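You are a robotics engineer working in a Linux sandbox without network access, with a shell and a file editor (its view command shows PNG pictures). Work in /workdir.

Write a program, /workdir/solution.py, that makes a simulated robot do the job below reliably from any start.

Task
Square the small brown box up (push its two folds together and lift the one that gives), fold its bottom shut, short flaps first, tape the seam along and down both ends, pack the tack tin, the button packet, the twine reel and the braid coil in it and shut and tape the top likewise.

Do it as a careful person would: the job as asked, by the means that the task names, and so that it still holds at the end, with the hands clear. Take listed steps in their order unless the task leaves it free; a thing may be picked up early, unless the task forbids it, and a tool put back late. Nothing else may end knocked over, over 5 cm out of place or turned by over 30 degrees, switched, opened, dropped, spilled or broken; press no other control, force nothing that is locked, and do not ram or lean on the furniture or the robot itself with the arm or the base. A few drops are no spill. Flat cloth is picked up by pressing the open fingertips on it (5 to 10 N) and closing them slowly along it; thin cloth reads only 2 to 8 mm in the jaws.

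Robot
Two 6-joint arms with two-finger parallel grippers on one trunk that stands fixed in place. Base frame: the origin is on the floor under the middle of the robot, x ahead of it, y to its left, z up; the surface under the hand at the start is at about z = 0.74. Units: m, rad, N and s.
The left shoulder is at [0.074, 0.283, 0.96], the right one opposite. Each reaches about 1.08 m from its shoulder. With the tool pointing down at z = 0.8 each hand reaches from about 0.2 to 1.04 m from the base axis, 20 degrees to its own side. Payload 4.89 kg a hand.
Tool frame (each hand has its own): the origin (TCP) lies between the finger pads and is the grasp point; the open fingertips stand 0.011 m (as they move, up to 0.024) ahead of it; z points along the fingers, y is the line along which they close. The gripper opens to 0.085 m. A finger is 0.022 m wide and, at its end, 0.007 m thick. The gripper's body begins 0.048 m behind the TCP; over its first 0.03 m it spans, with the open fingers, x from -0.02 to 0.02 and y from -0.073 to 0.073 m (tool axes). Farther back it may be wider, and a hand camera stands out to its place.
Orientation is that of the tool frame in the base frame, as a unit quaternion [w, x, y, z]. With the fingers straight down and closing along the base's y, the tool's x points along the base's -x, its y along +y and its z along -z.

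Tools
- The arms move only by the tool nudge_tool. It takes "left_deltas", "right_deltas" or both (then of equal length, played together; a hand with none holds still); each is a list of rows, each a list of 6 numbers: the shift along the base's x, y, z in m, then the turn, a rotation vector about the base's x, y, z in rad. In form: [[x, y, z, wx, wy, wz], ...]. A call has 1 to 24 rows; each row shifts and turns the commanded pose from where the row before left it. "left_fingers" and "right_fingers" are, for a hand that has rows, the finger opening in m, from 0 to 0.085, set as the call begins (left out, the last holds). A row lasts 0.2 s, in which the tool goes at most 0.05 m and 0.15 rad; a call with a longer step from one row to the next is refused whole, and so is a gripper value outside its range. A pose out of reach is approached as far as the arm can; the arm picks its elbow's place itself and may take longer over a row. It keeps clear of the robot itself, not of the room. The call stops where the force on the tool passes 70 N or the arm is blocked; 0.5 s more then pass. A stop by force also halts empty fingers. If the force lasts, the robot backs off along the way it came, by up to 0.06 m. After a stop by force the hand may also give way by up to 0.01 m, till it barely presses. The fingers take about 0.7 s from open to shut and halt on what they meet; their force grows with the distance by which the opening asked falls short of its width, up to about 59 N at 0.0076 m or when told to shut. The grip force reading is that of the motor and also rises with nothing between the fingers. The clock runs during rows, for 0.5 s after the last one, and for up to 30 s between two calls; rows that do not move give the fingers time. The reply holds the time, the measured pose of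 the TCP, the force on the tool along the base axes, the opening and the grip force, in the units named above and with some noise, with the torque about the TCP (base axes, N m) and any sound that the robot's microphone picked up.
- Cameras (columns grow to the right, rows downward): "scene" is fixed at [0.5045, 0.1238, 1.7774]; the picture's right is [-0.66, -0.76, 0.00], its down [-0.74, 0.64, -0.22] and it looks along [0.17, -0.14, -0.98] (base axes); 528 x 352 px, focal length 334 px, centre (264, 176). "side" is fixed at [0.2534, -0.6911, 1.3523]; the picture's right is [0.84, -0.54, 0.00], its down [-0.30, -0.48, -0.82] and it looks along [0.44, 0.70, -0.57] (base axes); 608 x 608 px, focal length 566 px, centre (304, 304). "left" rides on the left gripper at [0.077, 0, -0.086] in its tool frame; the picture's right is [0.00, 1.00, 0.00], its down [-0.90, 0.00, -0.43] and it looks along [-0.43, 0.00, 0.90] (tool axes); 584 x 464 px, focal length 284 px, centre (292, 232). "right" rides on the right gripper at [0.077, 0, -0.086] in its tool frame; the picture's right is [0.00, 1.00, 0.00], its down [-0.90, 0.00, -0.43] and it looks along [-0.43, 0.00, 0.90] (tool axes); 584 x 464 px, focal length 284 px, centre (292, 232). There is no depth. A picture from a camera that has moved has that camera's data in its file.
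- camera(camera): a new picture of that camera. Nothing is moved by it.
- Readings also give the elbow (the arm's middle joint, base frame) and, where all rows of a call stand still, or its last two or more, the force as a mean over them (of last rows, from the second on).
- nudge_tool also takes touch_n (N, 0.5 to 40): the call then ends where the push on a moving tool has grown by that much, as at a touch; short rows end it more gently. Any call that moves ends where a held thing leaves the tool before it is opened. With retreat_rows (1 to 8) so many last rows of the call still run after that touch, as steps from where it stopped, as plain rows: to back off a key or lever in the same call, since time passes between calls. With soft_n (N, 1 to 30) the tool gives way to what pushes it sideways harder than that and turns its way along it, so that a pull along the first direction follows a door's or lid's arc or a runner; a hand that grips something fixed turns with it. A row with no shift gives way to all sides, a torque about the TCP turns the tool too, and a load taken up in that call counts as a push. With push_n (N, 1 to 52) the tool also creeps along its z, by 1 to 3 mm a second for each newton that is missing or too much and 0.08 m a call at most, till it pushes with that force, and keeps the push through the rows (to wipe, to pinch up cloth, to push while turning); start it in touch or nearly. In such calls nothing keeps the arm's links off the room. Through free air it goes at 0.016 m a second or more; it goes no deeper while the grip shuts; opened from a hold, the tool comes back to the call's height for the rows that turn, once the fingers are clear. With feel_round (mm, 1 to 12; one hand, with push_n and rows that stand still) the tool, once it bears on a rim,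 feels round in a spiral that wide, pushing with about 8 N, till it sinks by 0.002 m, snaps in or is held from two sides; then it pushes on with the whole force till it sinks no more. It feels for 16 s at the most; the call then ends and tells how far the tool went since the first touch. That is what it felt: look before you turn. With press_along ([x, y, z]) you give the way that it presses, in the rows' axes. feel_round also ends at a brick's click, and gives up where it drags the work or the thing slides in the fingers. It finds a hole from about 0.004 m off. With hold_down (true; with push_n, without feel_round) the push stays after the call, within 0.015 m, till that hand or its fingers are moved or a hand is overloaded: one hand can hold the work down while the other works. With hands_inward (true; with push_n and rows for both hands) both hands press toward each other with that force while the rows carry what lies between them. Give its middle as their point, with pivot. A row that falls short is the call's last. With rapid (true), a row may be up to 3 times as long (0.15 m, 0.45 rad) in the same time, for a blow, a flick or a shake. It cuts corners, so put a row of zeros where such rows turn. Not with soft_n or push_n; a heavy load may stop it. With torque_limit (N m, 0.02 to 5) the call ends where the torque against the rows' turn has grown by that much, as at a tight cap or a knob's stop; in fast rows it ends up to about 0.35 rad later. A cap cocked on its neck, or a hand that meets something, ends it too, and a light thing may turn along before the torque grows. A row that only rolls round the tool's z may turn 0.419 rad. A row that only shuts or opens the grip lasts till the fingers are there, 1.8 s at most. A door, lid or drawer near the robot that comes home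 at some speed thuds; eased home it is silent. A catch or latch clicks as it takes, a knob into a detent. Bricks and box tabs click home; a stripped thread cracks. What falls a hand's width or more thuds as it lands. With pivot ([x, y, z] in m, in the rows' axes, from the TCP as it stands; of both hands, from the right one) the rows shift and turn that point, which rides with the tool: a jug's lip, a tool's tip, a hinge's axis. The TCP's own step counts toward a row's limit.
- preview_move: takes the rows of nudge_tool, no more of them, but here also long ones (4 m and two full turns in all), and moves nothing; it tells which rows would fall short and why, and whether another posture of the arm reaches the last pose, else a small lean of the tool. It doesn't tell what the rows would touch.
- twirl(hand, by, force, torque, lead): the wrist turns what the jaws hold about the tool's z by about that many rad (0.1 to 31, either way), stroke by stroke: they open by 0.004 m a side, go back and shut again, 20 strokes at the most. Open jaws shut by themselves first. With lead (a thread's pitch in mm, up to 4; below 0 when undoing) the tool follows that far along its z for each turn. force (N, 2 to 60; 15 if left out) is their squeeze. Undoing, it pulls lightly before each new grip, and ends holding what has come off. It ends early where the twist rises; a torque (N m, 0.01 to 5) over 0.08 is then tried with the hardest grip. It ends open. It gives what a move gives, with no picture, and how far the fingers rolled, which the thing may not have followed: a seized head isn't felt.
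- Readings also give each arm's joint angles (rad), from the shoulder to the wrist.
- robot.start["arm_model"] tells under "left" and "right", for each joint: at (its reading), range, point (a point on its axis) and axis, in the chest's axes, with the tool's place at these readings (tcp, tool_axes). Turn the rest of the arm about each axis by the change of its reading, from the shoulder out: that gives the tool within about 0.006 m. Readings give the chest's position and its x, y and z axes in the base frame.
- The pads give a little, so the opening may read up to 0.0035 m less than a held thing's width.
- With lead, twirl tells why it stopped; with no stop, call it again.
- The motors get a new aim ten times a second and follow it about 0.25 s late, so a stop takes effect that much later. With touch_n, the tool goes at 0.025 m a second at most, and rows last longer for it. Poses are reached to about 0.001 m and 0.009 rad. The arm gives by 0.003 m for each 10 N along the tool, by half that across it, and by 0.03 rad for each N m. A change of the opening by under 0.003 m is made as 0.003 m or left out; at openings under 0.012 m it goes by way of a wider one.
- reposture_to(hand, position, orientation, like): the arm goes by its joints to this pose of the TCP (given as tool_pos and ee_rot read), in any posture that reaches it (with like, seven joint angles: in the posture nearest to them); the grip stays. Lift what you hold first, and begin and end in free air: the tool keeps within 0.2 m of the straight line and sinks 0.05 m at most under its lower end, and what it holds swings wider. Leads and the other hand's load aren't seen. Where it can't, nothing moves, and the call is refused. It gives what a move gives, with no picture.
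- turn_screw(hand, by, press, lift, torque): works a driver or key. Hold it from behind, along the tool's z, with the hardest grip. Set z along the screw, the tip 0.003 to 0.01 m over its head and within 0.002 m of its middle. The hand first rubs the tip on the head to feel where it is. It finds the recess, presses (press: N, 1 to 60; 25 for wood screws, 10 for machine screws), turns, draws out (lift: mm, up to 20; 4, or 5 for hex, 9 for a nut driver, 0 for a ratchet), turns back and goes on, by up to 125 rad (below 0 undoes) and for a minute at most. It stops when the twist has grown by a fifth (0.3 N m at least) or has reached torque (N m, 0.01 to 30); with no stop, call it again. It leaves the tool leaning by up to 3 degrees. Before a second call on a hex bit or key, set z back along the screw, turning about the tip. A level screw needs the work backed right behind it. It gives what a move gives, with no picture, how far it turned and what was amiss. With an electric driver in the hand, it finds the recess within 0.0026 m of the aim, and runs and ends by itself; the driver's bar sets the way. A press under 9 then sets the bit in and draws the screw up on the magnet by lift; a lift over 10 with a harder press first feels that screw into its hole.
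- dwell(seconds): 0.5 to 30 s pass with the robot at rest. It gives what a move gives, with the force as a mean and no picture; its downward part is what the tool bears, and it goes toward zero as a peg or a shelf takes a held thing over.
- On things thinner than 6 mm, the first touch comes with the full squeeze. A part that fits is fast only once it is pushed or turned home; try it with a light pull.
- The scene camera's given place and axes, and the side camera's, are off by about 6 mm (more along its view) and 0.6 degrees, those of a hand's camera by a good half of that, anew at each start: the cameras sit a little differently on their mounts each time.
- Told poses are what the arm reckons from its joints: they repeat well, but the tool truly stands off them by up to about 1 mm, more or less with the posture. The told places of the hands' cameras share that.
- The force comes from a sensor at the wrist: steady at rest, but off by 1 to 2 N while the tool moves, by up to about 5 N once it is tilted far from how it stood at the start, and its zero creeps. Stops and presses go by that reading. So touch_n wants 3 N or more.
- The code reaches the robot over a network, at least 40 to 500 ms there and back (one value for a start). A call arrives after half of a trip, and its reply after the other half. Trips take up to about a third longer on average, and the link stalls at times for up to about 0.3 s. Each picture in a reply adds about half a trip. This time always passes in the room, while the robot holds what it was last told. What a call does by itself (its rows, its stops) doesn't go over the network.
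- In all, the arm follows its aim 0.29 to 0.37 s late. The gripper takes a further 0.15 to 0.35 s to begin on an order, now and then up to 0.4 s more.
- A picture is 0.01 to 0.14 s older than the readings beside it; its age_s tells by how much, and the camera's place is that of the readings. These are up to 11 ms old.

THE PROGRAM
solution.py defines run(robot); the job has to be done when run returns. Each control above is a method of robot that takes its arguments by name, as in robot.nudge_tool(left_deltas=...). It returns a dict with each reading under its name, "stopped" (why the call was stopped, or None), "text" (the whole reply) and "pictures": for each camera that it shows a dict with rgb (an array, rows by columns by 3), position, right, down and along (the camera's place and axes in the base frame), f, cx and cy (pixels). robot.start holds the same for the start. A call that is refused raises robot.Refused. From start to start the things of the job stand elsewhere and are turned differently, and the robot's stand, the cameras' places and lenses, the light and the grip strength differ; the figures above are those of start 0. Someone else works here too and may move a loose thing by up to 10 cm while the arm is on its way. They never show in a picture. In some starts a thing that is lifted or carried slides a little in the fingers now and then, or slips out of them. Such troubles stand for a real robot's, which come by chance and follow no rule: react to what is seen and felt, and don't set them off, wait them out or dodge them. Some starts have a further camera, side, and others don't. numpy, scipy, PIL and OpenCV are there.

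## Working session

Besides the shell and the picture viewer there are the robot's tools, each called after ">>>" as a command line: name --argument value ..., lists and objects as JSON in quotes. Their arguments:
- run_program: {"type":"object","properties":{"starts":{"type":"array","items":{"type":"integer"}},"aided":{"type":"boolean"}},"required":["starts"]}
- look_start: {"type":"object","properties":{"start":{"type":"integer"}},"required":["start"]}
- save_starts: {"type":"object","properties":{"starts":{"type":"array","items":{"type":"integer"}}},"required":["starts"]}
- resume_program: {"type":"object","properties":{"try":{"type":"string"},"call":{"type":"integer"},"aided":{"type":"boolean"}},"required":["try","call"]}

Start 0 reads:
time_s: 0.0
left_tool_pos: [0.6965, 0.3501, 1.0029]
left_ee_rot: [0.0, 0.0, 1.0, 0.0]
left_contact_force: [0.0, 0.0, 0.0]
left_wrist_torque: [0.0, 0.0, 0.0]
left_grip_width: 0.0851
left_grip_force: 0.1
left_joint angles: [-0.101, 0.361, 0.0, 1.501, 1.862, 1.571, -0.101]
left_elbow: [0.21, 0.4279, 1.358]
right_tool_pos: [0.6729, -0.2482, 0.9998]
right_ee_rot: [0.001, 0.001, 1.0, 0.0]
right_contact_force: [0.0, 0.0, 0.0]
right_wrist_torque: [0.0, 0.0, 0.0]
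right_grip_width: 0.0851
right_grip_force: 0.0
right_joint angles: [0.061, 0.356, 0.0, 1.518, 1.874, 1.571, 0.065]
right_elbow: [0.2069, -0.4041, 1.3579]
chest position: [0.0002, 0.0, 0.9599]
chest axes: [[1.0, -0.0002, 0.0], [0.0002, 1.0, 0.0], [0.0, 0.0, 1.0]]
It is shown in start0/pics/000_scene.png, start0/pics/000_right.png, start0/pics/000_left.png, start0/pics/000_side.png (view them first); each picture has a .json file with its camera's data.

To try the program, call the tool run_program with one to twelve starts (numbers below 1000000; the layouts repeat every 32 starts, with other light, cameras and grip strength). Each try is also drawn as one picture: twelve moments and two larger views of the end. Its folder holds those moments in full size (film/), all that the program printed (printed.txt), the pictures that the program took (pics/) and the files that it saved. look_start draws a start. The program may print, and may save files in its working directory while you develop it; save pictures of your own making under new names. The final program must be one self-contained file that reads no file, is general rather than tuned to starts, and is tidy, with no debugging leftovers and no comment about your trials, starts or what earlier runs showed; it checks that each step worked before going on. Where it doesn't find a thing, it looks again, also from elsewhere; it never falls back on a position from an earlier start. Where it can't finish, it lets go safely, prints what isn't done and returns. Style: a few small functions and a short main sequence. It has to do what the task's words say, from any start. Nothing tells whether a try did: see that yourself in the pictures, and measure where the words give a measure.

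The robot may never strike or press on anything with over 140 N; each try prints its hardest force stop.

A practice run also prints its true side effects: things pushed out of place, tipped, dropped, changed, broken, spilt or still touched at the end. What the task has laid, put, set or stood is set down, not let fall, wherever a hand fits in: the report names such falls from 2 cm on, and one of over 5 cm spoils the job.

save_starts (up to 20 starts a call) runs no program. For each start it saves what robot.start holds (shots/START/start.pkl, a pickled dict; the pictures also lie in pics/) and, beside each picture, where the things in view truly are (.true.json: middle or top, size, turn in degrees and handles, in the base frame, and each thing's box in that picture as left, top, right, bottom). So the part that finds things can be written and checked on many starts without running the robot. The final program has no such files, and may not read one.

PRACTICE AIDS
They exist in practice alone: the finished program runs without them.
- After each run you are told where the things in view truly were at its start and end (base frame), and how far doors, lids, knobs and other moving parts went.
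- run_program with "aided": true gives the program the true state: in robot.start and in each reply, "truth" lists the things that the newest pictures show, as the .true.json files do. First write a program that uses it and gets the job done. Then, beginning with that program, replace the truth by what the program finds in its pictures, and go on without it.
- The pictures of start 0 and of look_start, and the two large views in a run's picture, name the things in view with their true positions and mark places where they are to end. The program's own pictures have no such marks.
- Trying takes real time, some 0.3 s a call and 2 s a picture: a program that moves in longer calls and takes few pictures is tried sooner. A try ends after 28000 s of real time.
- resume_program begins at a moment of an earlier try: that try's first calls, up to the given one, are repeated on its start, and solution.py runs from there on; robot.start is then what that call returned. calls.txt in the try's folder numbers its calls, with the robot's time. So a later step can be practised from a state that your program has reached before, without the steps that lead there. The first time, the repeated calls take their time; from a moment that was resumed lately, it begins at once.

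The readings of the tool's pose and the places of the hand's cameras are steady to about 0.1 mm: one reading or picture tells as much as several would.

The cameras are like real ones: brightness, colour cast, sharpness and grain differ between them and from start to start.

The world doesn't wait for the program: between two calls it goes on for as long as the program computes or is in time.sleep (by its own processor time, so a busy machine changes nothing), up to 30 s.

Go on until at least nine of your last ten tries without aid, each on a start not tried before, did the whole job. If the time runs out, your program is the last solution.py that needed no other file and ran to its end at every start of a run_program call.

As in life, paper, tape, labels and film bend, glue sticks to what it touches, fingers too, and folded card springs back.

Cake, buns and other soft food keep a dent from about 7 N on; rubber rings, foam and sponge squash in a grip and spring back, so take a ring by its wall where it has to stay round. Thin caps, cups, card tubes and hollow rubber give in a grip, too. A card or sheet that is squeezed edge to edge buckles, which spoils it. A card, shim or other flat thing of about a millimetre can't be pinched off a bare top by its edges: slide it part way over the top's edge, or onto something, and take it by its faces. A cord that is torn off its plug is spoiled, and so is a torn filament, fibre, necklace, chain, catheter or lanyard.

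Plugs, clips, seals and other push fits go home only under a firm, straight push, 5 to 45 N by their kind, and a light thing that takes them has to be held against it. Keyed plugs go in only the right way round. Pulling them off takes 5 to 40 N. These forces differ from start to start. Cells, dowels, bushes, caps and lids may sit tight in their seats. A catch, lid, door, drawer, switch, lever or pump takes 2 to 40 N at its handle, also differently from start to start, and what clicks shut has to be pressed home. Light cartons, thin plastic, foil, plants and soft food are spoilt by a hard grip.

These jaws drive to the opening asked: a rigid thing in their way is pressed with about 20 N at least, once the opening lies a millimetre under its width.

```bash
cd /workdir; ls -laR . | head -50; cat start0/pics/*.json; nproc; free -g; python3 -V
```

```text
.:
total 16
drwxr-xr-x  4 agent agent 4096 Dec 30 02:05 .
drwxr-xr-x 22 root  root  4096 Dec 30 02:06 ..
drwxr-xr-x  2 agent agent 4096 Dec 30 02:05 pics
drwxr-xr-x  3 agent agent 4096 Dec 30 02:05 start0

./pics:
total 8
drwxr-xr-x 2 agent agent 4096 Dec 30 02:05 .
drwxr-xr-x 4 agent agent 4096 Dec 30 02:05 ..

./start0:
total 12
drwxr-xr-x 3 agent agent 4096 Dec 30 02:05 .
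drwxr-xr-x 4 agent agent 4096 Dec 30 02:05 ..
drwxr-xr-x 2 agent agent 4096 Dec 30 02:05 pics

./start0/pics:
total 1460
drwxr-xr-x 2 agent agent   4096 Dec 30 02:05 .
drwxr-xr-x 3 agent agent   4096 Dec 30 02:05 ..
-rw-r--r-- 1 agent agent    187 Jan  1  1970 000_left.json
-rw-r--r-- 1 agent agent 340376 Jan  1  1970 000_left.png
-rw-r--r-- 1 agent agent    198 Jan  1  1970 000_right.json
-rw-r--r-- 1 agent agent 343180 Jan  1  1970 000_right.png
-rw-r--r-- 1 agent agent    199 Jan  1  1970 000_scene.json
-rw-r--r-- 1 agent agent 274813 Jan  1  1970 000_scene.png
-rw-r--r-- 1 agent agent    198 Jan  1  1970 000_side.json
-rw-r--r-- 1 agent agent 503334 Jan  1  1970 000_side.png
{"position": [0.6193, 0.3502, 1.0891], "right": [-0.0001, 1.0, 0.0], "down": [0.9015, 0.0, 0.4328], "along": [0.4328, -0.0, -0.9015], "f": 283.5, "cx": 292.0, "cy": 232.0, "age_s": 0.114}{"position": [0.5966, -0.2483, 1.0869], "right": [0.0025, 1.0, -0.0003], "down": [0.9011, -0.0021, 0.4335], "along": [0.4335, -0.0013, -0.9011], "f": 283.5, "cx": 292.0, "cy": 232.0, "age_s": 0.106}{"position": [0.5045, 0.1238, 1.7774], "right": [-0.6554, -0.7553, 0.0], "down": [-0.7369, 0.6394, -0.2194], "along": [0.1657, -0.1438, -0.9756], "f": 333.7, "cx": 264.0, "cy": 176.0, "age_s": 0.112}{"position": [0.2534, -0.6911, 1.3523], "right": [0.8434, -0.5373, 0.0], "down": [-0.3042, -0.4774, -0.8244], "along": [0.443, 0.6952, -0.5661], "f": 566.0, "cx": 304.0, "cy": 304.0, "age_s": 0.114}2
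               total        used        free      shared  buff/cache   available
Mem:               3           0           3           0           0           3
Swap:              0           0           0
Python 3.13.15
```

View /workdir/start0/pics/000_scene.png

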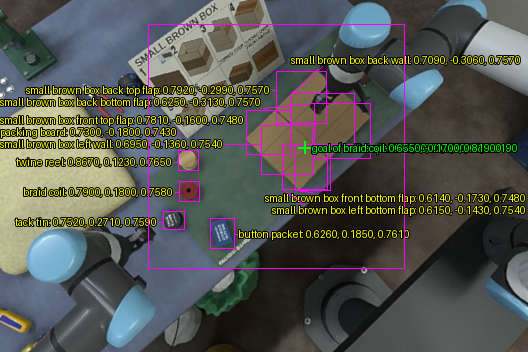

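View /workdir/start0/pics/000_side.png

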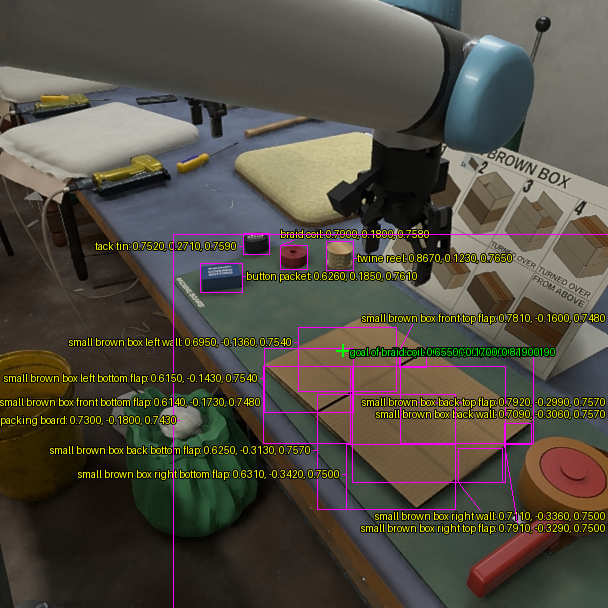

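View /workdir/start0/pics/000_left.png

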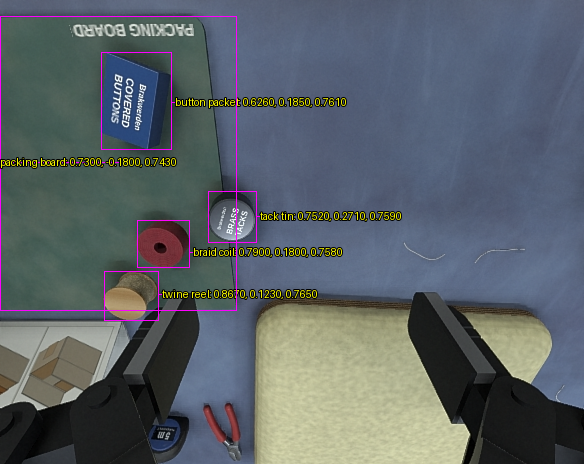

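View /workdir/start0/pics/000_right.png

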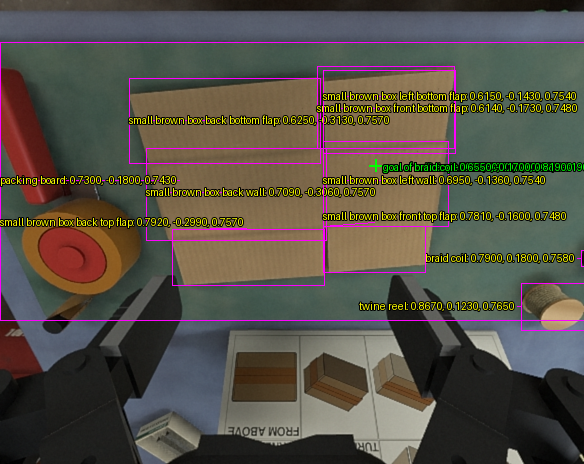

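>>> save_starts --starts '[0,1,2,3,4,5,6,7,8,9,10,11,12,13,14,15]'

```text
shots/0: start.pkl, pics/000_scene.true.json, pics/000_right.true.json, pics/000_left.true.json, pics/000_side.true.json
shots/1: start.pkl, pics/000_scene.true.json, pics/000_right.true.json, pics/000_left.true.json, pics/000_side.true.json
shots/2: start.pkl, pics/000_scene.true.json, pics/000_right.true.json, pics/000_left.true.json, pics/000_side.true.json
shots/3: start.pkl, pics/000_scene.true.json, pics/000_right.true.json, pics/000_left.true.json, pics/000_side.true.json
shots/4: start.pkl, pics/000_scene.true.json, pics/000_right.true.json, pics/000_left.true.json, pics/000_side.true.json
shots/5: start.pkl, pics/000_scene.true.json, pics/000_right.true.json, pics/000_left.true.json, pics/000_side.true.json
shots/6: start.pkl, pics/000_scene.true.json, pics/000_right.true.json, pics/000_left.true.json, pics/000_side.true.json
shots/7: start.pkl, pics/000_scene.true.json, pics/000_right.true.json, pics/000_left.true.json, pics/000_side.true.json
shots/8: start.pkl, pics/000_scene.true.json, pics/000_right.true.json, pics/000_left.true.json, pics/000_side.true.json
shots/9: start.pkl, pics/000_scene.true.json, pics/000_right.true.json, pics/000_left.true.json, pics/000_side.true.json
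shots/10: start.pkl, pics/000_scene.true.json, pics/000_right.true.json, pics/000_left.true.json, pics/000_side.true.json
shots/11: start.pkl, pics/000_scene.true.json, pics/000_right.true.json, pics/000_left.true.json, pics/000_side.true.json
shots/12: start.pkl, pics/000_scene.true.json, pics/000_right.true.json, pics/000_left.true.json, pics/000_side.true.json
shots/13: start.pkl, pics/000_scene.true.json, pics/000_right.true.json, pics/000_left.true.json, pics/000_side.true.json
shots/14: start.pkl, pics/000_scene.true.json, pics/000_right.true.json, pics/000_left.true.json, pics/000_side.true.json
shots/15: start.pkl, pics/000_scene.true.json, pics/000_right.true.json, pics/000_left.true.json, pics/000_side.true.json
```

```bash
cd /workdir; ls shots/0 shots/0/pics; for c in scene right left side; do echo == $c; cat shots/0/pics/000_$c.true.json; echo; done; python3 -c "
import pickle
d=pickle.load(open('shots/0/start.pkl','rb'))
for k,v in d.items():
    if k!='pictures': print(k,':',v)
"
```

```text
shots/0:
pics
start.pkl

shots/0/pics:
000_left.json
000_left.png
000_left.true.json
000_right.json
000_right.png
000_right.true.json
000_scene.json
000_scene.png
000_scene.true.json
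000_side.json
000_side.png
000_side.true.json
== scene
{"time_s": 0.0, "things": [{"name": "tack tin", "centre": [0.752, 0.271, 0.759], "size": [0.055, 0.055, 0.03], "yaw": 160.0, "tilt": 10, "foot_top_z": [0.738, 0.78], "box": [163, 211, 184, 229]}, {"name": "small brown box inside", "top": [0.655, -0.17, 0.819], "size": [0.188, 0.128], "yaw": -85.0}, {"name": "button packet", "centre": [0.626, 0.185, 0.761], "size": [0.075, 0.048, 0.03], "yaw": -21.0, "tilt": 0, "foot_top_z": [0.746, 0.776], "box": [210, 218, 234, 248]}, {"name": "twine reel", "centre": [0.867, 0.123, 0.765], "size": [0.054, 0.054, 0.038], "yaw": 83.0, "tilt": 0, "foot_top_z": [0.746, 0.784], "box": [178, 150, 198, 170]}, {"name": "braid coil", "centre": [0.79, 0.18, 0.758], "size": [0.056, 0.056, 0.025], "yaw": -90.0, "tilt": 0, "foot_top_z": [0.746, 0.771], "box": [179, 181, 199, 201]}, {"name": "small brown box back wall", "centre": [0.709, -0.306, 0.757], "moves": "turns", "axis": [-1.0, -0.08, 0.0], "pivot": [0.717, -0.406, 0.755], "now": 178.0, "shut_open": [90.0, 0.0], "box": [291, 93, 354, 144]}, {"name": "small brown box back bottom flap", "centre": [0.625, -0.313, 0.757], "handles": [[0.6, -0.347, 0.757]], "moves": "turns", "axis": [0.08, -1.0, 0.0], "pivot": [0.661, -0.31, 0.757], "now": 0.0, "shut_open": [90.0, 0.0], "box": [314, 103, 370, 158]}, {"name": "small brown box right wall", "centre": [0.711, -0.336, 0.75], "moves": "turns", "axis": [-1.0, -0.08, 0.0], "pivot": [0.705, -0.266, 0.749], "now": 2.0, "shut_open": [90.0, 0.0]}, {"name": "small brown box front bottom flap", "centre": [0.614, -0.173, 0.748], "handles": [[0.584, -0.143, 0.748]], "moves": "turns", "axis": [-0.08, 1.0, 0.0], "pivot": [0.649, -0.17, 0.748], "now": 0.0, "shut_open": [90.0, 0.0], "box": [295, 144, 330, 190]},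 {"name": "small brown box right bottom flap", "centre": [0.631, -0.342, 0.75], "handles": [[0.602, -0.322, 0.749]], "moves": "turns", "axis": [-0.08, 1.0, -0.03], "pivot": [0.667, -0.339, 0.75], "now": -0.0, "shut_open": [90.0, 0.0]}, {"name": "small brown box left wall", "centre": [0.695, -0.136, 0.754], "moves": "turns", "axis": [-1.0, -0.08, 0.0], "pivot": [0.701, -0.206, 0.755], "now": 2.0, "shut_open": [90.0, 0.0], "box": [261, 125, 312, 174]}, {"name": "packing board", "centre": [0.73, -0.18, 0.743], "size": [0.88, 0.36, 0.006], "yaw": -90.0, "tilt": 0, "foot_top_z": [0.74, 0.746], "box": [148, 24, 404, 268]}, {"name": "small brown box left bottom flap", "centre": [0.615, -0.143, 0.754], "handles": [[0.59, -0.167, 0.755]], "moves": "turns", "axis": [0.08, -1.0, 0.03], "pivot": [0.651, -0.14, 0.754], "now": 0.0, "shut_open": [90.0, 0.0], "box": [282, 144, 327, 189]}, {"name": "small brown box back top flap", "centre": [0.792, -0.299, 0.757], "handles": [[0.819, -0.297, 0.757]], "moves": "turns", "axis": [-0.08, 1.0, 0.0], "pivot": [0.757, -0.302, 0.757], "now": 0.0, "shut_open": [90.0, 0.0], "box": [276, 71, 326, 123]}, {"name": "small brown box right top flap", "centre": [0.791, -0.329, 0.75], "handles": [[0.818, -0.327, 0.75]], "moves": "turns", "axis": [0.08, -1.0, 0.03], "pivot": [0.755, -0.332, 0.75], "now": -0.0, "shut_open": [90.0, 0.0]}, {"name": "small brown box front top flap", "centre": [0.781, -0.16, 0.748], "handles": [[0.808, -0.158, 0.748]], "moves": "turns", "axis": [0.08, -1.0, 0.0], "pivot": [0.745, -0.163, 0.748], "now": 0.0, "shut_open": [90.0, 0.0], "box": [246, 110, 291, 154]}]}
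== right
{"time_s": 0.0, "things": [{"name": "tack tin", "centre": [0.752, 0.271, 0.759], "size": [0.055, 0.055, 0.03], "yaw": 160.0, "tilt": 10, "foot_top_z": [0.738, 0.78]}, {"name": "small brown box inside", "top": [0.655, -0.17, 0.819], "size": [0.188, 0.128], "yaw": -85.0}, {"name": "button packet", "centre": [0.626, 0.185, 0.761], "size": [0.075, 0.048, 0.03], "yaw": -21.0, "tilt": 0, "foot_top_z": [0.746, 0.776]}, {"name": "twine reel", "centre": [0.867, 0.123, 0.765], "size": [0.054, 0.054, 0.038], "yaw": 83.0, "tilt": 0, "foot_top_z": [0.746, 0.784], "box": [521, 283, 584, 330]}, {"name": "braid coil", "centre": [0.79, 0.18, 0.758], "size": [0.056, 0.056, 0.025], "yaw": -90.0, "tilt": 0, "foot_top_z": [0.746, 0.771], "box": [581, 250, 584, 266]}, {"name": "small brown box back wall", "centre": [0.709, -0.306, 0.757], "moves": "turns", "axis": [-1.0, -0.08, 0.0], "pivot": [0.717, -0.406, 0.755], "now": 178.0, "shut_open": [90.0, 0.0], "box": [146, 148, 326, 240]}, {"name": "small brown box back bottom flap", "centre": [0.625, -0.313, 0.757], "handles": [[0.6, -0.347, 0.757]], "moves": "turns", "axis": [0.08, -1.0, 0.0], "pivot": [0.661, -0.31, 0.757], "now": 0.0, "shut_open": [90.0, 0.0], "box": [129, 78, 320, 163]}, {"name": "small brown box right wall", "centre": [0.711, -0.336, 0.75], "moves": "turns", "axis": [-1.0, -0.08, 0.0], "pivot": [0.705, -0.266, 0.749], "now": 2.0, "shut_open": [90.0, 0.0]}, {"name": "small brown box front bottom flap", "centre": [0.614, -0.173, 0.748], "handles": [[0.584, -0.143, 0.748]], "moves": "turns", "axis": [-0.08, 1.0, 0.0], "pivot": [0.649, -0.17, 0.748], "now": 0.0, "shut_open": [90.0, 0.0], "box": [317, 66, 454, 148]}, {"name": "small brown box right bottom flap", "centre": [0.631, -0.342, 0.75], "handles": [[0.602, -0.322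, 0.749]], "moves": "turns", "axis": [-0.08, 1.0, -0.03], "pivot": [0.667, -0.339, 0.75], "now": -0.0, "shut_open": [90.0, 0.0]}, {"name": "small brown box left wall", "centre": [0.695, -0.136, 0.754], "moves": "turns", "axis": [-1.0, -0.08, 0.0], "pivot": [0.701, -0.206, 0.755], "now": 2.0, "shut_open": [90.0, 0.0], "box": [323, 141, 448, 226]}, {"name": "packing board", "centre": [0.73, -0.18, 0.743], "size": [0.88, 0.36, 0.006], "yaw": -90.0, "tilt": 0, "foot_top_z": [0.74, 0.746], "box": [0, 42, 584, 320]}, {"name": "small brown box left bottom flap", "centre": [0.615, -0.143, 0.754], "handles": [[0.59, -0.167, 0.755]], "moves": "turns", "axis": [0.08, -1.0, 0.03], "pivot": [0.651, -0.14, 0.754], "now": 0.0, "shut_open": [90.0, 0.0], "box": [323, 70, 455, 153]}, {"name": "small brown box back top flap", "centre": [0.792, -0.299, 0.757], "handles": [[0.819, -0.297, 0.757]], "moves": "turns", "axis": [-0.08, 1.0, 0.0], "pivot": [0.757, -0.302, 0.757], "now": 0.0, "shut_open": [90.0, 0.0], "box": [172, 229, 324, 285]}, {"name": "small brown box right top flap", "centre": [0.791, -0.329, 0.75], "handles": [[0.818, -0.327, 0.75]], "moves": "turns", "axis": [0.08, -1.0, 0.03], "pivot": [0.755, -0.332, 0.75], "now": -0.0, "shut_open": [90.0, 0.0]}, {"name": "small brown box front top flap", "centre": [0.781, -0.16, 0.748], "handles": [[0.808, -0.158, 0.748]], "moves": "turns", "axis": [0.08, -1.0, 0.0], "pivot": [0.745, -0.163, 0.748], "now": 0.0, "shut_open": [90.0, 0.0], "box": [323, 226, 425, 272]}]}
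== left
{"time_s": 0.0, "things": [{"name": "tack tin", "centre": [0.752, 0.271, 0.759], "size": [0.055, 0.055, 0.03], "yaw": 160.0, "tilt": 10, "foot_top_z": [0.738, 0.78], "box": [208, 191, 256, 242]}, {"name": "small brown box inside", "top": [0.655, -0.17, 0.819], "size": [0.188, 0.128], "yaw": -85.0}, {"name": "button packet", "centre": [0.626, 0.185, 0.761], "size": [0.075, 0.048, 0.03], "yaw": -21.0, "tilt": 0, "foot_top_z": [0.746, 0.776], "box": [101, 52, 171, 149]}, {"name": "twine reel", "centre": [0.867, 0.123, 0.765], "size": [0.054, 0.054, 0.038], "yaw": 83.0, "tilt": 0, "foot_top_z": [0.746, 0.784], "box": [104, 271, 158, 320]}, {"name": "braid coil", "centre": [0.79, 0.18, 0.758], "size": [0.056, 0.056, 0.025], "yaw": -90.0, "tilt": 0, "foot_top_z": [0.746, 0.771], "box": [137, 220, 189, 267]}, {"name": "small brown box back wall", "centre": [0.709, -0.306, 0.757], "moves": "turns", "axis": [-1.0, -0.08, 0.0], "pivot": [0.717, -0.406, 0.755], "now": 178.0, "shut_open": [90.0, 0.0]}, {"name": "small brown box back bottom flap", "centre": [0.625, -0.313, 0.757], "handles": [[0.6, -0.347, 0.757]], "moves": "turns", "axis": [0.08, -1.0, 0.0], "pivot": [0.661, -0.31, 0.757], "now": 0.0, "shut_open": [90.0, 0.0]}, {"name": "small brown box right wall", "centre": [0.711, -0.336, 0.75], "moves": "turns", "axis": [-1.0, -0.08, 0.0], "pivot": [0.705, -0.266, 0.749], "now": 2.0, "shut_open": [90.0, 0.0]}, {"name": "small brown box front bottom flap", "centre": [0.614, -0.173, 0.748], "handles": [[0.584, -0.143, 0.748]], "moves": "turns", "axis": [-0.08, 1.0, 0.0], "pivot": [0.649, -0.17, 0.748], "now": 0.0, "shut_open": [90.0, 0.0]}, {"name": "small brown box right bottom flap", "centre": [0.631, -0.342, 0.75], "handles": [[0.602, -0.322, 0.749]], "moves": "turns",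 "axis": [-0.08, 1.0, -0.03], "pivot": [0.667, -0.339, 0.75], "now": -0.0, "shut_open": [90.0, 0.0]}, {"name": "small brown box left wall", "centre": [0.695, -0.136, 0.754], "moves": "turns", "axis": [-1.0, -0.08, 0.0], "pivot": [0.701, -0.206, 0.755], "now": 2.0, "shut_open": [90.0, 0.0]}, {"name": "packing board", "centre": [0.73, -0.18, 0.743], "size": [0.88, 0.36, 0.006], "yaw": -90.0, "tilt": 0, "foot_top_z": [0.74, 0.746], "box": [0, 16, 236, 310]}, {"name": "small brown box left bottom flap", "centre": [0.615, -0.143, 0.754], "handles": [[0.59, -0.167, 0.755]], "moves": "turns", "axis": [0.08, -1.0, 0.03], "pivot": [0.651, -0.14, 0.754], "now": 0.0, "shut_open": [90.0, 0.0]}, {"name": "small brown box back top flap", "centre": [0.792, -0.299, 0.757], "handles": [[0.819, -0.297, 0.757]], "moves": "turns", "axis": [-0.08, 1.0, 0.0], "pivot": [0.757, -0.302, 0.757], "now": 0.0, "shut_open": [90.0, 0.0]}, {"name": "small brown box right top flap", "centre": [0.791, -0.329, 0.75], "handles": [[0.818, -0.327, 0.75]], "moves": "turns", "axis": [0.08, -1.0, 0.03], "pivot": [0.755, -0.332, 0.75], "now": -0.0, "shut_open": [90.0, 0.0]}, {"name": "small brown box front top flap", "centre": [0.781, -0.16, 0.748], "handles": [[0.808, -0.158, 0.748]], "moves": "turns", "axis": [0.08, -1.0, 0.0], "pivot": [0.745, -0.163, 0.748], "now": 0.0, "shut_open": [90.0, 0.0]}]}
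== side
{"time_s": 0.0, "things": [{"name": "tack tin", "centre": [0.752, 0.271, 0.759], "size": [0.055, 0.055, 0.03], "yaw": 160.0, "tilt": 10, "foot_top_z": [0.738, 0.78], "box": [243, 233, 269, 254]}, {"name": "small brown box inside", "top": [0.655, -0.17, 0.819], "size": [0.188, 0.128], "yaw": -85.0}, {"name": "button packet", "centre": [0.626, 0.185, 0.761], "size": [0.075, 0.048, 0.03], "yaw": -21.0, "tilt": 0, "foot_top_z": [0.746, 0.776], "box": [200, 263, 242, 292]}, {"name": "twine reel", "centre": [0.867, 0.123, 0.765], "size": [0.054, 0.054, 0.038], "yaw": 83.0, "tilt": 0, "foot_top_z": [0.746, 0.784], "box": [326, 241, 353, 270]}, {"name": "braid coil", "centre": [0.79, 0.18, 0.758], "size": [0.056, 0.056, 0.025], "yaw": -90.0, "tilt": 0, "foot_top_z": [0.746, 0.771], "box": [280, 245, 307, 269]}, {"name": "small brown box back wall", "centre": [0.709, -0.306, 0.757], "moves": "turns", "axis": [-1.0, -0.08, 0.0], "pivot": [0.717, -0.406, 0.755], "now": 178.0, "shut_open": [90.0, 0.0], "box": [352, 366, 505, 482]}, {"name": "small brown box back bottom flap", "centre": [0.625, -0.313, 0.757], "handles": [[0.6, -0.347, 0.757]], "moves": "turns", "axis": [0.08, -1.0, 0.0], "pivot": [0.661, -0.31, 0.757], "now": 0.0, "shut_open": [90.0, 0.0], "box": [317, 394, 455, 509]}, {"name": "small brown box right wall", "centre": [0.711, -0.336, 0.75], "moves": "turns", "axis": [-1.0, -0.08, 0.0], "pivot": [0.705, -0.266, 0.749], "now": 2.0, "shut_open": [90.0, 0.0], "box": [458, 448, 502, 482]}, {"name": "small brown box front bottom flap", "centre": [0.614, -0.173, 0.748], "handles": [[0.584, -0.143, 0.748]], "moves": "turns", "axis": [-0.08, 1.0, 0.0], "pivot": [0.649, -0.17, 0.748], "now": 0.0, "shut_open": [90.0, 0.0], "box": [263, 366, 350, 443]}, {"name": "small brown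 box right bottom flap", "centre": [0.631, -0.342, 0.75], "handles": [[0.602, -0.322, 0.749]], "moves": "turns", "axis": [-0.08, 1.0, -0.03], "pivot": [0.667, -0.339, 0.75], "now": -0.0, "shut_open": [90.0, 0.0], "box": [346, 444, 455, 509]}, {"name": "small brown box left wall", "centre": [0.695, -0.136, 0.754], "moves": "turns", "axis": [-1.0, -0.08, 0.0], "pivot": [0.701, -0.206, 0.755], "now": 2.0, "shut_open": [90.0, 0.0], "box": [298, 327, 396, 391]}, {"name": "packing board", "centre": [0.73, -0.18, 0.743], "size": [0.88, 0.36, 0.006], "yaw": -90.0, "tilt": 0, "foot_top_z": [0.74, 0.746], "box": [173, 234, 608, 608]}, {"name": "small brown box left bottom flap", "centre": [0.615, -0.143, 0.754], "handles": [[0.59, -0.167, 0.755]], "moves": "turns", "axis": [0.08, -1.0, 0.03], "pivot": [0.651, -0.14, 0.754], "now": 0.0, "shut_open": [90.0, 0.0], "box": [264, 348, 353, 412]}, {"name": "small brown box back top flap", "centre": [0.792, -0.299, 0.757], "handles": [[0.819, -0.297, 0.757]], "moves": "turns", "axis": [-0.08, 1.0, 0.0], "pivot": [0.757, -0.302, 0.757], "now": 0.0, "shut_open": [90.0, 0.0], "box": [400, 350, 533, 443]}, {"name": "small brown box right top flap", "centre": [0.791, -0.329, 0.75], "handles": [[0.818, -0.327, 0.75]], "moves": "turns", "axis": [0.08, -1.0, 0.03], "pivot": [0.755, -0.332, 0.75], "now": -0.0, "shut_open": [90.0, 0.0], "box": [504, 423, 531, 444]}, {"name": "small brown box front top flap", "centre": [0.781, -0.16, 0.748], "handles": [[0.808, -0.158, 0.748]], "moves": "turns", "axis": [0.08, -1.0, 0.0], "pivot": [0.745, -0.163, 0.748], "now": 0.0, "shut_open": [90.0, 0.0], "box": [399, 351, 426, 367]}]}
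stopped : None
text : time_s: 0.0
left_tool_pos: [0.6965, 0.3501, 1.0029]
left_ee_rot: [0.0, 0.0, 1.0, 0.0]
left_contact_force: [0.0, 0.0, 0.0]
left_wrist_torque: [0.0, 0.0, 0.0]
left_grip_width: 0.0851
left_grip_force: 0.1
left_joint angles: [-0.101, 0.361, 0.0, 1.501, 1.862, 1.571, -0.101]
left_elbow: [0.21, 0.4279, 1.358]
right_tool_pos: [0.6729, -0.2482, 0.9998]
right_ee_rot: [0.001, 0.001, 1.0, 0.0]
right_contact_force: [0.0, 0.0, 0.0]
right_wrist_torque: [0.0, 0.0, 0.0]
right_grip_width: 0.0851
right_grip_force: 0.0
right_joint angles: [0.061, 0.356, 0.0, 1.518, 1.874, 1.571, 0.065]
right_elbow: [0.2069, -0.4041, 1.3579]
chest position: [0.0002, 0.0, 0.9599]
chest axes: [[1.0, -0.0002, 0.0], [0.0002, 1.0, 0.0], [0.0, 0.0, 1.0]]
time_s : 0.0
left_tool_pos : [0.6965, 0.3501, 1.0029]
left_ee_rot : [0.0, 0.0, 1.0, 0.0]
left_contact_force : [0.0, 0.0, 0.0]
left_wrist_torque : [0.0, 0.0, 0.0]
left_grip_width : 0.0851
left_grip_force : 0.1
left_joint angles : [-0.101, 0.361, 0.0, 1.501, 1.862, 1.571, -0.101]
left_elbow : [0.21, 0.4279, 1.358]
right_tool_pos : [0.6729, -0.2482, 0.9998]
right_ee_rot : [0.001, 0.001, 1.0, 0.0]
right_contact_force : [0.0, 0.0, 0.0]
right_wrist_torque : [0.0, 0.0, 0.0]
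right_grip_width : 0.0851
right_grip_force : 0.0
right_joint angles : [0.061, 0.356, 0.0, 1.518, 1.874, 1.571, 0.065]
right_elbow : [0.2069, -0.4041, 1.3579]
chest position : [0.0002, 0.0, 0.9599]
chest axes : [[1.0, -0.0002, 0.0], [0.0002, 1.0, 0.0], [0.0, 0.0, 1.0]]
arm_model : {'left': {'at': [-0.10175, 0.36163, 0.0, 1.50046, 1.86262, 1.57045, -0.1014], 'range': [[-2.96706, 2.96706], [-1.65806, 1.95477], [0.0, 0.0], [0.03491, 2.86234], [-1.15192, 4.76475], [-2.96706, 2.96706], [-3.05433, 3.05433]], 'point': [[0.06, 0.42, 0.0], [0.074, 0.2827, 0.0], [0.074, 0.2827, 0.0], [0.2103, 0.4283, 0.3975], [0.5839, 0.4664, 0.2849], [0.5968, 0.3401, 0.2849], [0.6963, 0.3502, 0.1849]], 'axis': [[0.0, 0.0, -1.0], [-0.1015, 0.9948, 0.0], [0.0, 0.0, 0.0], [-0.1015, 0.9948, 0.0], [0.1015, -0.9948, 0.0], [0.9948, 0.1015, 0.0004], [-0.0004, 0.0003, 1.0]], 'slides': [False, False, False, False, False, False, False], 'tcp': [0.6963, 0.3501, 0.0429], 'tool_axes': [[-1.0, -0.0003, -0.0004], [-0.0003, 1.0, -0.0003], [0.0004, -0.0003, -1.0]]}, 'right': {'at': [0.06161, 0.35535, 0.0, 1.51774, 1.87466, 1.57132, 0.0637], 'range': [[-2.96706, 2.96706], [-1.65806, 1.95477], [0.0, 0.0], [0.03491, 2.86234], [-1.15192, 4.76475], [-2.96706, 2.96706], [-3.05433, 3.05433]], 'point': [[0.06, -0.42, 0.0], [0.0515, -0.2823, 0.0], [0.0515, -0.2823, 0.0], [0.2072, -0.4039, 0.3984], [0.5807, -0.3809, 0.2817], [0.5729, -0.2542, 0.2817], [0.6729, -0.248, 0.1819]], 'axis': [[0.0, 0.0, 1.0], [-0.0615, 0.9981, 0.0], [0.0, 0.0, 0.0], [-0.0615, 0.9981, 0.0], [0.0615, -0.9981, 0.0], [-0.9981, -0.0615, -0.0015], [0.0016, -0.0004, -1.0]], 'slides': [False, False, False, False, False, False, False], 'tcp': [0.6731, -0.2481, 0.0398], 'tool_axes': [[-1.0, 0.0023, -0.0016], [0.0023, 1.0, -0.0004], [0.0016, -0.0004, -1.0]]}}
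```

>>> save_starts --starts '[16,17,18,19,20,21,22,23,24,25,26,27,28,29,30,31]'

```text
shots/16: start.pkl, pics/000_scene.true.json, pics/000_right.true.json, pics/000_left.true.json, pics/000_side.true.json
shots/17: start.pkl, pics/000_scene.true.json, pics/000_right.true.json, pics/000_left.true.json, pics/000_side.true.json
shots/18: start.pkl, pics/000_scene.true.json, pics/000_right.true.json, pics/000_left.true.json, pics/000_side.true.json
shots/19: start.pkl, pics/000_scene.true.json, pics/000_right.true.json, pics/000_left.true.json, pics/000_side.true.json
shots/20: start.pkl, pics/000_scene.true.json, pics/000_right.true.json, pics/000_left.true.json, pics/000_side.true.json
shots/21: start.pkl, pics/000_scene.true.json, pics/000_right.true.json, pics/000_left.true.json, pics/000_side.true.json
shots/22: start.pkl, pics/000_scene.true.json, pics/000_right.true.json, pics/000_left.true.json, pics/000_side.true.json
shots/23: start.pkl, pics/000_scene.true.json, pics/000_right.true.json, pics/000_left.true.json, pics/000_side.true.json
shots/24: start.pkl, pics/000_scene.true.json, pics/000_right.true.json, pics/000_left.true.json, pics/000_side.true.json
shots/25: start.pkl, pics/000_scene.true.json, pics/000_right.true.json, pics/000_left.true.json, pics/000_side.true.json
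shots/26: start.pkl, pics/000_scene.true.json, pics/000_right.true.json, pics/000_left.true.json, pics/000_side.true.json
shots/27: start.pkl, pics/000_scene.true.json, pics/000_right.true.json, pics/000_left.true.json, pics/000_side.true.json
shots/28: start.pkl, pics/000_scene.true.json, pics/000_right.true.json, pics/000_left.true.json, pics/000_side.true.json
shots/29: start.pkl, pics/000_scene.true.json, pics/000_right.true.json, pics/000_left.true.json, pics/000_side.true.json
shots/30: start.pkl, pics/000_scene.true.json, pics/000_right.true.json, pics/000_left.true.json, pics/000_side.true.json
shots/31: start.pkl, pics/000_scene.true.json, pics/000_right.true.json, pics/000_left.true.json, pics/000_side.true.json
```

```bash
cd /workdir; mkdir -p v; cat > mont.py <<'E'
import sys,cv2,numpy as np
def mont(files,cols,scale=1.0,out='v/m.png',labels=None):
    ims=[]
    for i,f in enumerate(files):
        im=cv2.imread(f) if isinstance(f,str) else f.copy()
        if scale!=1: im=cv2.resize(im,None,fx=scale,fy=scale,interpolation=cv2.INTER_AREA if scale<1 else cv2.INTER_CUBIC)
        lab=labels[i] if labels else ('/'.join(f.split('/')[-3:]) if isinstance(f,str) else str(i))
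        cv2.putText(im,lab,(3,12),0,0.4,(0,255,255),1)
        ims.append(im)
    h=max(i.shape[0] for i in ims);w=max(i.shape[1] for i in ims)
    rows=(len(ims)+cols-1)//cols
    M=np.zeros((rows*h,cols*w,3),np.uint8)
    for k,im in enumerate(ims):
        M[k//cols*h:k//cols*h+im.shape[0],k%cols*w:k%cols*w+im.shape[1]]=im
    cv2.imwrite(out,M)
if __name__=='__main__':
    mont(sys.argv[4:],int(sys.argv[2]),float(sys.argv[3]),sys.argv[1])
E
python3 mont.py v/a.png 3 1 shots/{0,1,2,3,4,5,6,7,8,9,10,11}/pics/000_scene.png
python3 mont.py v/b.png 3 1 shots/{0,1,2,3,4,5}/pics/000_side.png
python3 - <<'E'
import json,pickle
for s in range(32):
    T=json.load(open(f'shots/{s}/pics/000_scene.true.json'))['things']
    d=pickle.load(open(f'shots/{s}/start.pkl','rb'))
    D={t['name']:t for t in T}
    print(s, d['left_tool_pos'], d['right_tool_pos'], d['chest position'], list(d['pictures']))
    for n,t in D.items():
        if 'flap' in n or 'wall' in n: continue
        print('    ',n,{k:v for k,v in t.items() if k not in('name','box')})
    if s>5: break
E
```

```text
0 [0.6965, 0.3501, 1.0029] [0.6729, -0.2482, 0.9998] [0.0002, 0.0, 0.9599] ['scene', 'right', 'left', 'side']
     tack tin {'centre': [0.752, 0.271, 0.759], 'size': [0.055, 0.055, 0.03], 'yaw': 160.0, 'tilt': 10, 'foot_top_z': [0.738, 0.78]}
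     small brown box inside {'top': [0.655, -0.17, 0.819], 'size': [0.188, 0.128], 'yaw': -85.0}
     button packet {'centre': [0.626, 0.185, 0.761], 'size': [0.075, 0.048, 0.03], 'yaw': -21.0, 'tilt': 0, 'foot_top_z': [0.746, 0.776]}
     twine reel {'centre': [0.867, 0.123, 0.765], 'size': [0.054, 0.054, 0.038], 'yaw': 83.0, 'tilt': 0, 'foot_top_z': [0.746, 0.784]}
     braid coil {'centre': [0.79, 0.18, 0.758], 'size': [0.056, 0.056, 0.025], 'yaw': -90.0, 'tilt': 0, 'foot_top_z': [0.746, 0.771]}
     packing board {'centre': [0.73, -0.18, 0.743], 'size': [0.88, 0.36, 0.006], 'yaw': -90.0, 'tilt': 0, 'foot_top_z': [0.74, 0.746]}
1 [0.554, 0.0826, 1.0843] [0.5913, -0.3879, 1.0151] [0.0001, 0.0, 0.9601] ['scene', 'right', 'left', 'side']
     small brown box {'centre': [0.775, -0.26, 0.748], 'size': [0.2, 0.096, 0.004], 'yaw': -90.0, 'tilt': 0, 'foot_top_z': [0.746, 0.749]}
     tack tin {'centre': [0.82, -0.011, 0.761], 'size': [0.055, 0.055, 0.03], 'yaw': -68.0, 'tilt': 0, 'foot_top_z': [0.746, 0.776]}
     small brown box inside {'top': [0.733, -0.26, 0.819], 'size': [0.188, 0.128], 'yaw': -90.0}
     button packet {'centre': [0.668, 0.096, 0.761], 'size': [0.075, 0.048, 0.03], 'yaw': -112.0, 'tilt': 0, 'foot_top_z': [0.746, 0.776]}
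     twine reel {'centre': [0.921, -0.053, 0.765], 'size': [0.054, 0.054, 0.038], 'yaw': 26.0, 'tilt': 0, 'foot_top_z': [0.746, 0.784]}
     braid coil {'centre': [0.844, 0.125, 0.756], 'size': [0.056, 0.056, 0.025], 'yaw': -147.0, 'tilt': 9, 'foot_top_z': [0.738, 0.775]}
     packing board {'centre': [0.78, -0.33, 0.743], 'size': [0.88, 0.36, 0.006], 'yaw': -90.0, 'tilt': 0, 'foot_top_z': [0.74, 0.746]}
2 [0.6104, 0.1529, 1.0144] [0.5697, -0.2921, 1.0504] [-0.0, -0.0, 0.9601] ['scene', 'right', 'left', 'side']
     small brown box {'centre': [0.775, -0.16, 0.748], 'size': [0.2, 0.096, 0.004], 'yaw': -90.0, 'tilt': 0, 'foot_top_z': [0.746, 0.749]}
     tack tin {'centre': [0.792, -0.002, 0.761], 'size': [0.055, 0.055, 0.03], 'yaw': -32.0, 'tilt': 0, 'foot_top_z': [0.746, 0.776]}
     small brown box inside {'top': [0.733, -0.16, 0.819], 'size': [0.188, 0.128], 'yaw': -90.0}
     button packet {'centre': [0.738, 0.109, 0.761], 'size': [0.075, 0.048, 0.03], 'yaw': -95.0, 'tilt': 0, 'foot_top_z': [0.746, 0.776]}
     twine reel {'centre': [0.908, -0.011, 0.765], 'size': [0.054, 0.054, 0.038], 'yaw': 175.0, 'tilt': 0, 'foot_top_z': [0.746, 0.784]}
     braid coil {'centre': [0.923, 0.127, 0.758], 'size': [0.056, 0.056, 0.025], 'yaw': 75.0, 'tilt': 0, 'foot_top_z': [0.746, 0.771]}
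     packing board {'centre': [0.78, -0.23, 0.743], 'size': [0.88, 0.36, 0.006], 'yaw': -90.0, 'tilt': 0, 'foot_top_z': [0.74, 0.746]}
3 [0.5383, 0.1579, 1.0122] [0.5627, -0.2731, 1.0869] [0.0001, -0.0001, 0.96] ['scene', 'right', 'left', 'side']
     small brown box {'centre': [0.875, -0.26, 0.748], 'size': [0.2, 0.096, 0.004], 'yaw': -90.0, 'tilt': 0, 'foot_top_z': [0.746, 0.749]}
     tack tin {'centre': [0.844, 0.062, 0.761], 'size': [0.055, 0.055, 0.03], 'yaw': 31.0, 'tilt': 0, 'foot_top_z': [0.746, 0.776]}
     small brown box inside {'top': [0.833, -0.26, 0.819], 'size': [0.188, 0.128], 'yaw': -90.0}
     button packet {'centre': [0.718, 0.062, 0.761], 'size': [0.075, 0.048, 0.03], 'yaw': 167.0, 'tilt': 0, 'foot_top_z': [0.746, 0.776]}
     twine reel {'centre': [1.024, -0.058, 0.765], 'size': [0.054, 0.054, 0.038], 'yaw': 132.0, 'tilt': 0, 'foot_top_z': [0.746, 0.784]}
     braid coil {'centre': [0.997, 0.044, 0.758], 'size': [0.056, 0.056, 0.025], 'yaw': -53.0, 'tilt': 0, 'foot_top_z': [0.746, 0.771]}
4 [0.5471, 0.1213, 1.0339] [0.673, -0.3625, 1.0703] [-0.0001, -0.0, 0.96] ['scene', 'right', 'left', 'side']
     small brown box {'centre': [0.875, -0.21, 0.748], 'size': [0.2, 0.096, 0.004], 'yaw': -90.0, 'tilt': 0, 'foot_top_z': [0.746, 0.749]}
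     tack tin {'centre': [0.742, -0.05, 0.761], 'size': [0.055, 0.055, 0.03], 'yaw': -102.0, 'tilt': 0, 'foot_top_z': [0.746, 0.776]}
     small brown box inside {'top': [0.833, -0.21, 0.819], 'size': [0.188, 0.128], 'yaw': -90.0}
     button packet {'centre': [0.824, 0.056, 0.761], 'size': [0.075, 0.048, 0.03], 'yaw': 145.0, 'tilt': 0, 'foot_top_z': [0.746, 0.776]}
     twine reel {'centre': [1.009, -0.025, 0.765], 'size': [0.054, 0.054, 0.038], 'yaw': -42.0, 'tilt': 0, 'foot_top_z': [0.746, 0.784]}
     braid coil {'centre': [1.039, 0.092, 0.758], 'size': [0.056, 0.056, 0.025], 'yaw': 128.0, 'tilt': 0, 'foot_top_z': [0.746, 0.771]}
     packing board {'centre': [0.88, -0.28, 0.743], 'size': [0.88, 0.36, 0.006], 'yaw': -90.0, 'tilt': 0, 'foot_top_z': [0.74, 0.746]}
     red tape gun {'centre': [0.878, -0.605, 0.775], 'size': [0.307, 0.125, 0.058], 'yaw': 0.0, 'tilt': 0, 'foot_top_z': [0.746, 0.804], 'handles': [[0.785, -0.622, 0.775]]}
5 [0.6614, 0.2453, 1.0194] [0.6887, -0.4107, 1.0133] [-0.0001, -0.0001, 0.9599] ['scene', 'right', 'left', 'side']
     small brown box {'centre': [0.725, -0.21, 0.748], 'size': [0.2, 0.096, 0.004], 'yaw': -90.0, 'tilt': 0, 'foot_top_z': [0.746, 0.749]}
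     tack tin {'centre': [0.617, 0.068, 0.761], 'size': [0.055, 0.055, 0.03], 'yaw': 115.0, 'tilt': 0, 'foot_top_z': [0.746, 0.776]}
     small brown box inside {'top': [0.683, -0.21, 0.819], 'size': [0.188, 0.128], 'yaw': -90.0}
     button packet {'centre': [0.72, 0.11, 0.761], 'size': [0.075, 0.048, 0.03], 'yaw': -90.0, 'tilt': 0, 'foot_top_z': [0.746, 0.776]}
     twine reel {'centre': [0.845, 0.021, 0.765], 'size': [0.054, 0.054, 0.038], 'yaw': 82.0, 'tilt': 0, 'foot_top_z': [0.746, 0.784]}
     braid coil {'centre': [0.867, 0.107, 0.758], 'size': [0.056, 0.056, 0.025], 'yaw': -62.0, 'tilt': 0, 'foot_top_z': [0.746, 0.771]}
     packing board {'centre': [0.73, -0.28, 0.743], 'size': [0.88, 0.36, 0.006], 'yaw': -90.0, 'tilt': 0, 'foot_top_z': [0.74, 0.746]}
     red tape gun {'centre': [0.728, -0.605, 0.775], 'size': [0.307, 0.125, 0.058], 'yaw': 0.0, 'tilt': 0, 'foot_top_z': [0.746, 0.804], 'handles': [[0.635, -0.622, 0.775]]}
6 [0.5539, 0.0846, 1.0455] [0.5258, -0.3595, 1.0005] [0.0, 0.0001, 0.9601] ['scene', 'right', 'left', 'side']
     tack tin {'centre': [0.803, -0.042, 0.761], 'size': [0.055, 0.055, 0.03], 'yaw': 58.0, 'tilt': 0, 'foot_top_z': [0.746, 0.776]}
     small brown box inside {'top': [0.786, -0.238, 0.819], 'size': [0.188, 0.128], 'yaw': -106.0}
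     button packet {'centre': [0.831, 0.069, 0.761], 'size': [0.075, 0.048, 0.03], 'yaw': -111.0, 'tilt': 0, 'foot_top_z': [0.746, 0.776]}
     twine reel {'centre': [0.957, -0.071, 0.765], 'size': [0.054, 0.054, 0.038], 'yaw': 126.0, 'tilt': 0, 'foot_top_z': [0.746, 0.784]}
     braid coil {'centre': [0.966, 0.094, 0.758], 'size': [0.056, 0.056, 0.025], 'yaw': -18.0, 'tilt': 0, 'foot_top_z': [0.746, 0.771]}
     packing board {'centre': [0.833, -0.282, 0.743], 'size': [0.88, 0.36, 0.006], 'yaw': -90.0, 'tilt': 0, 'foot_top_z': [0.74, 0.746]}
```

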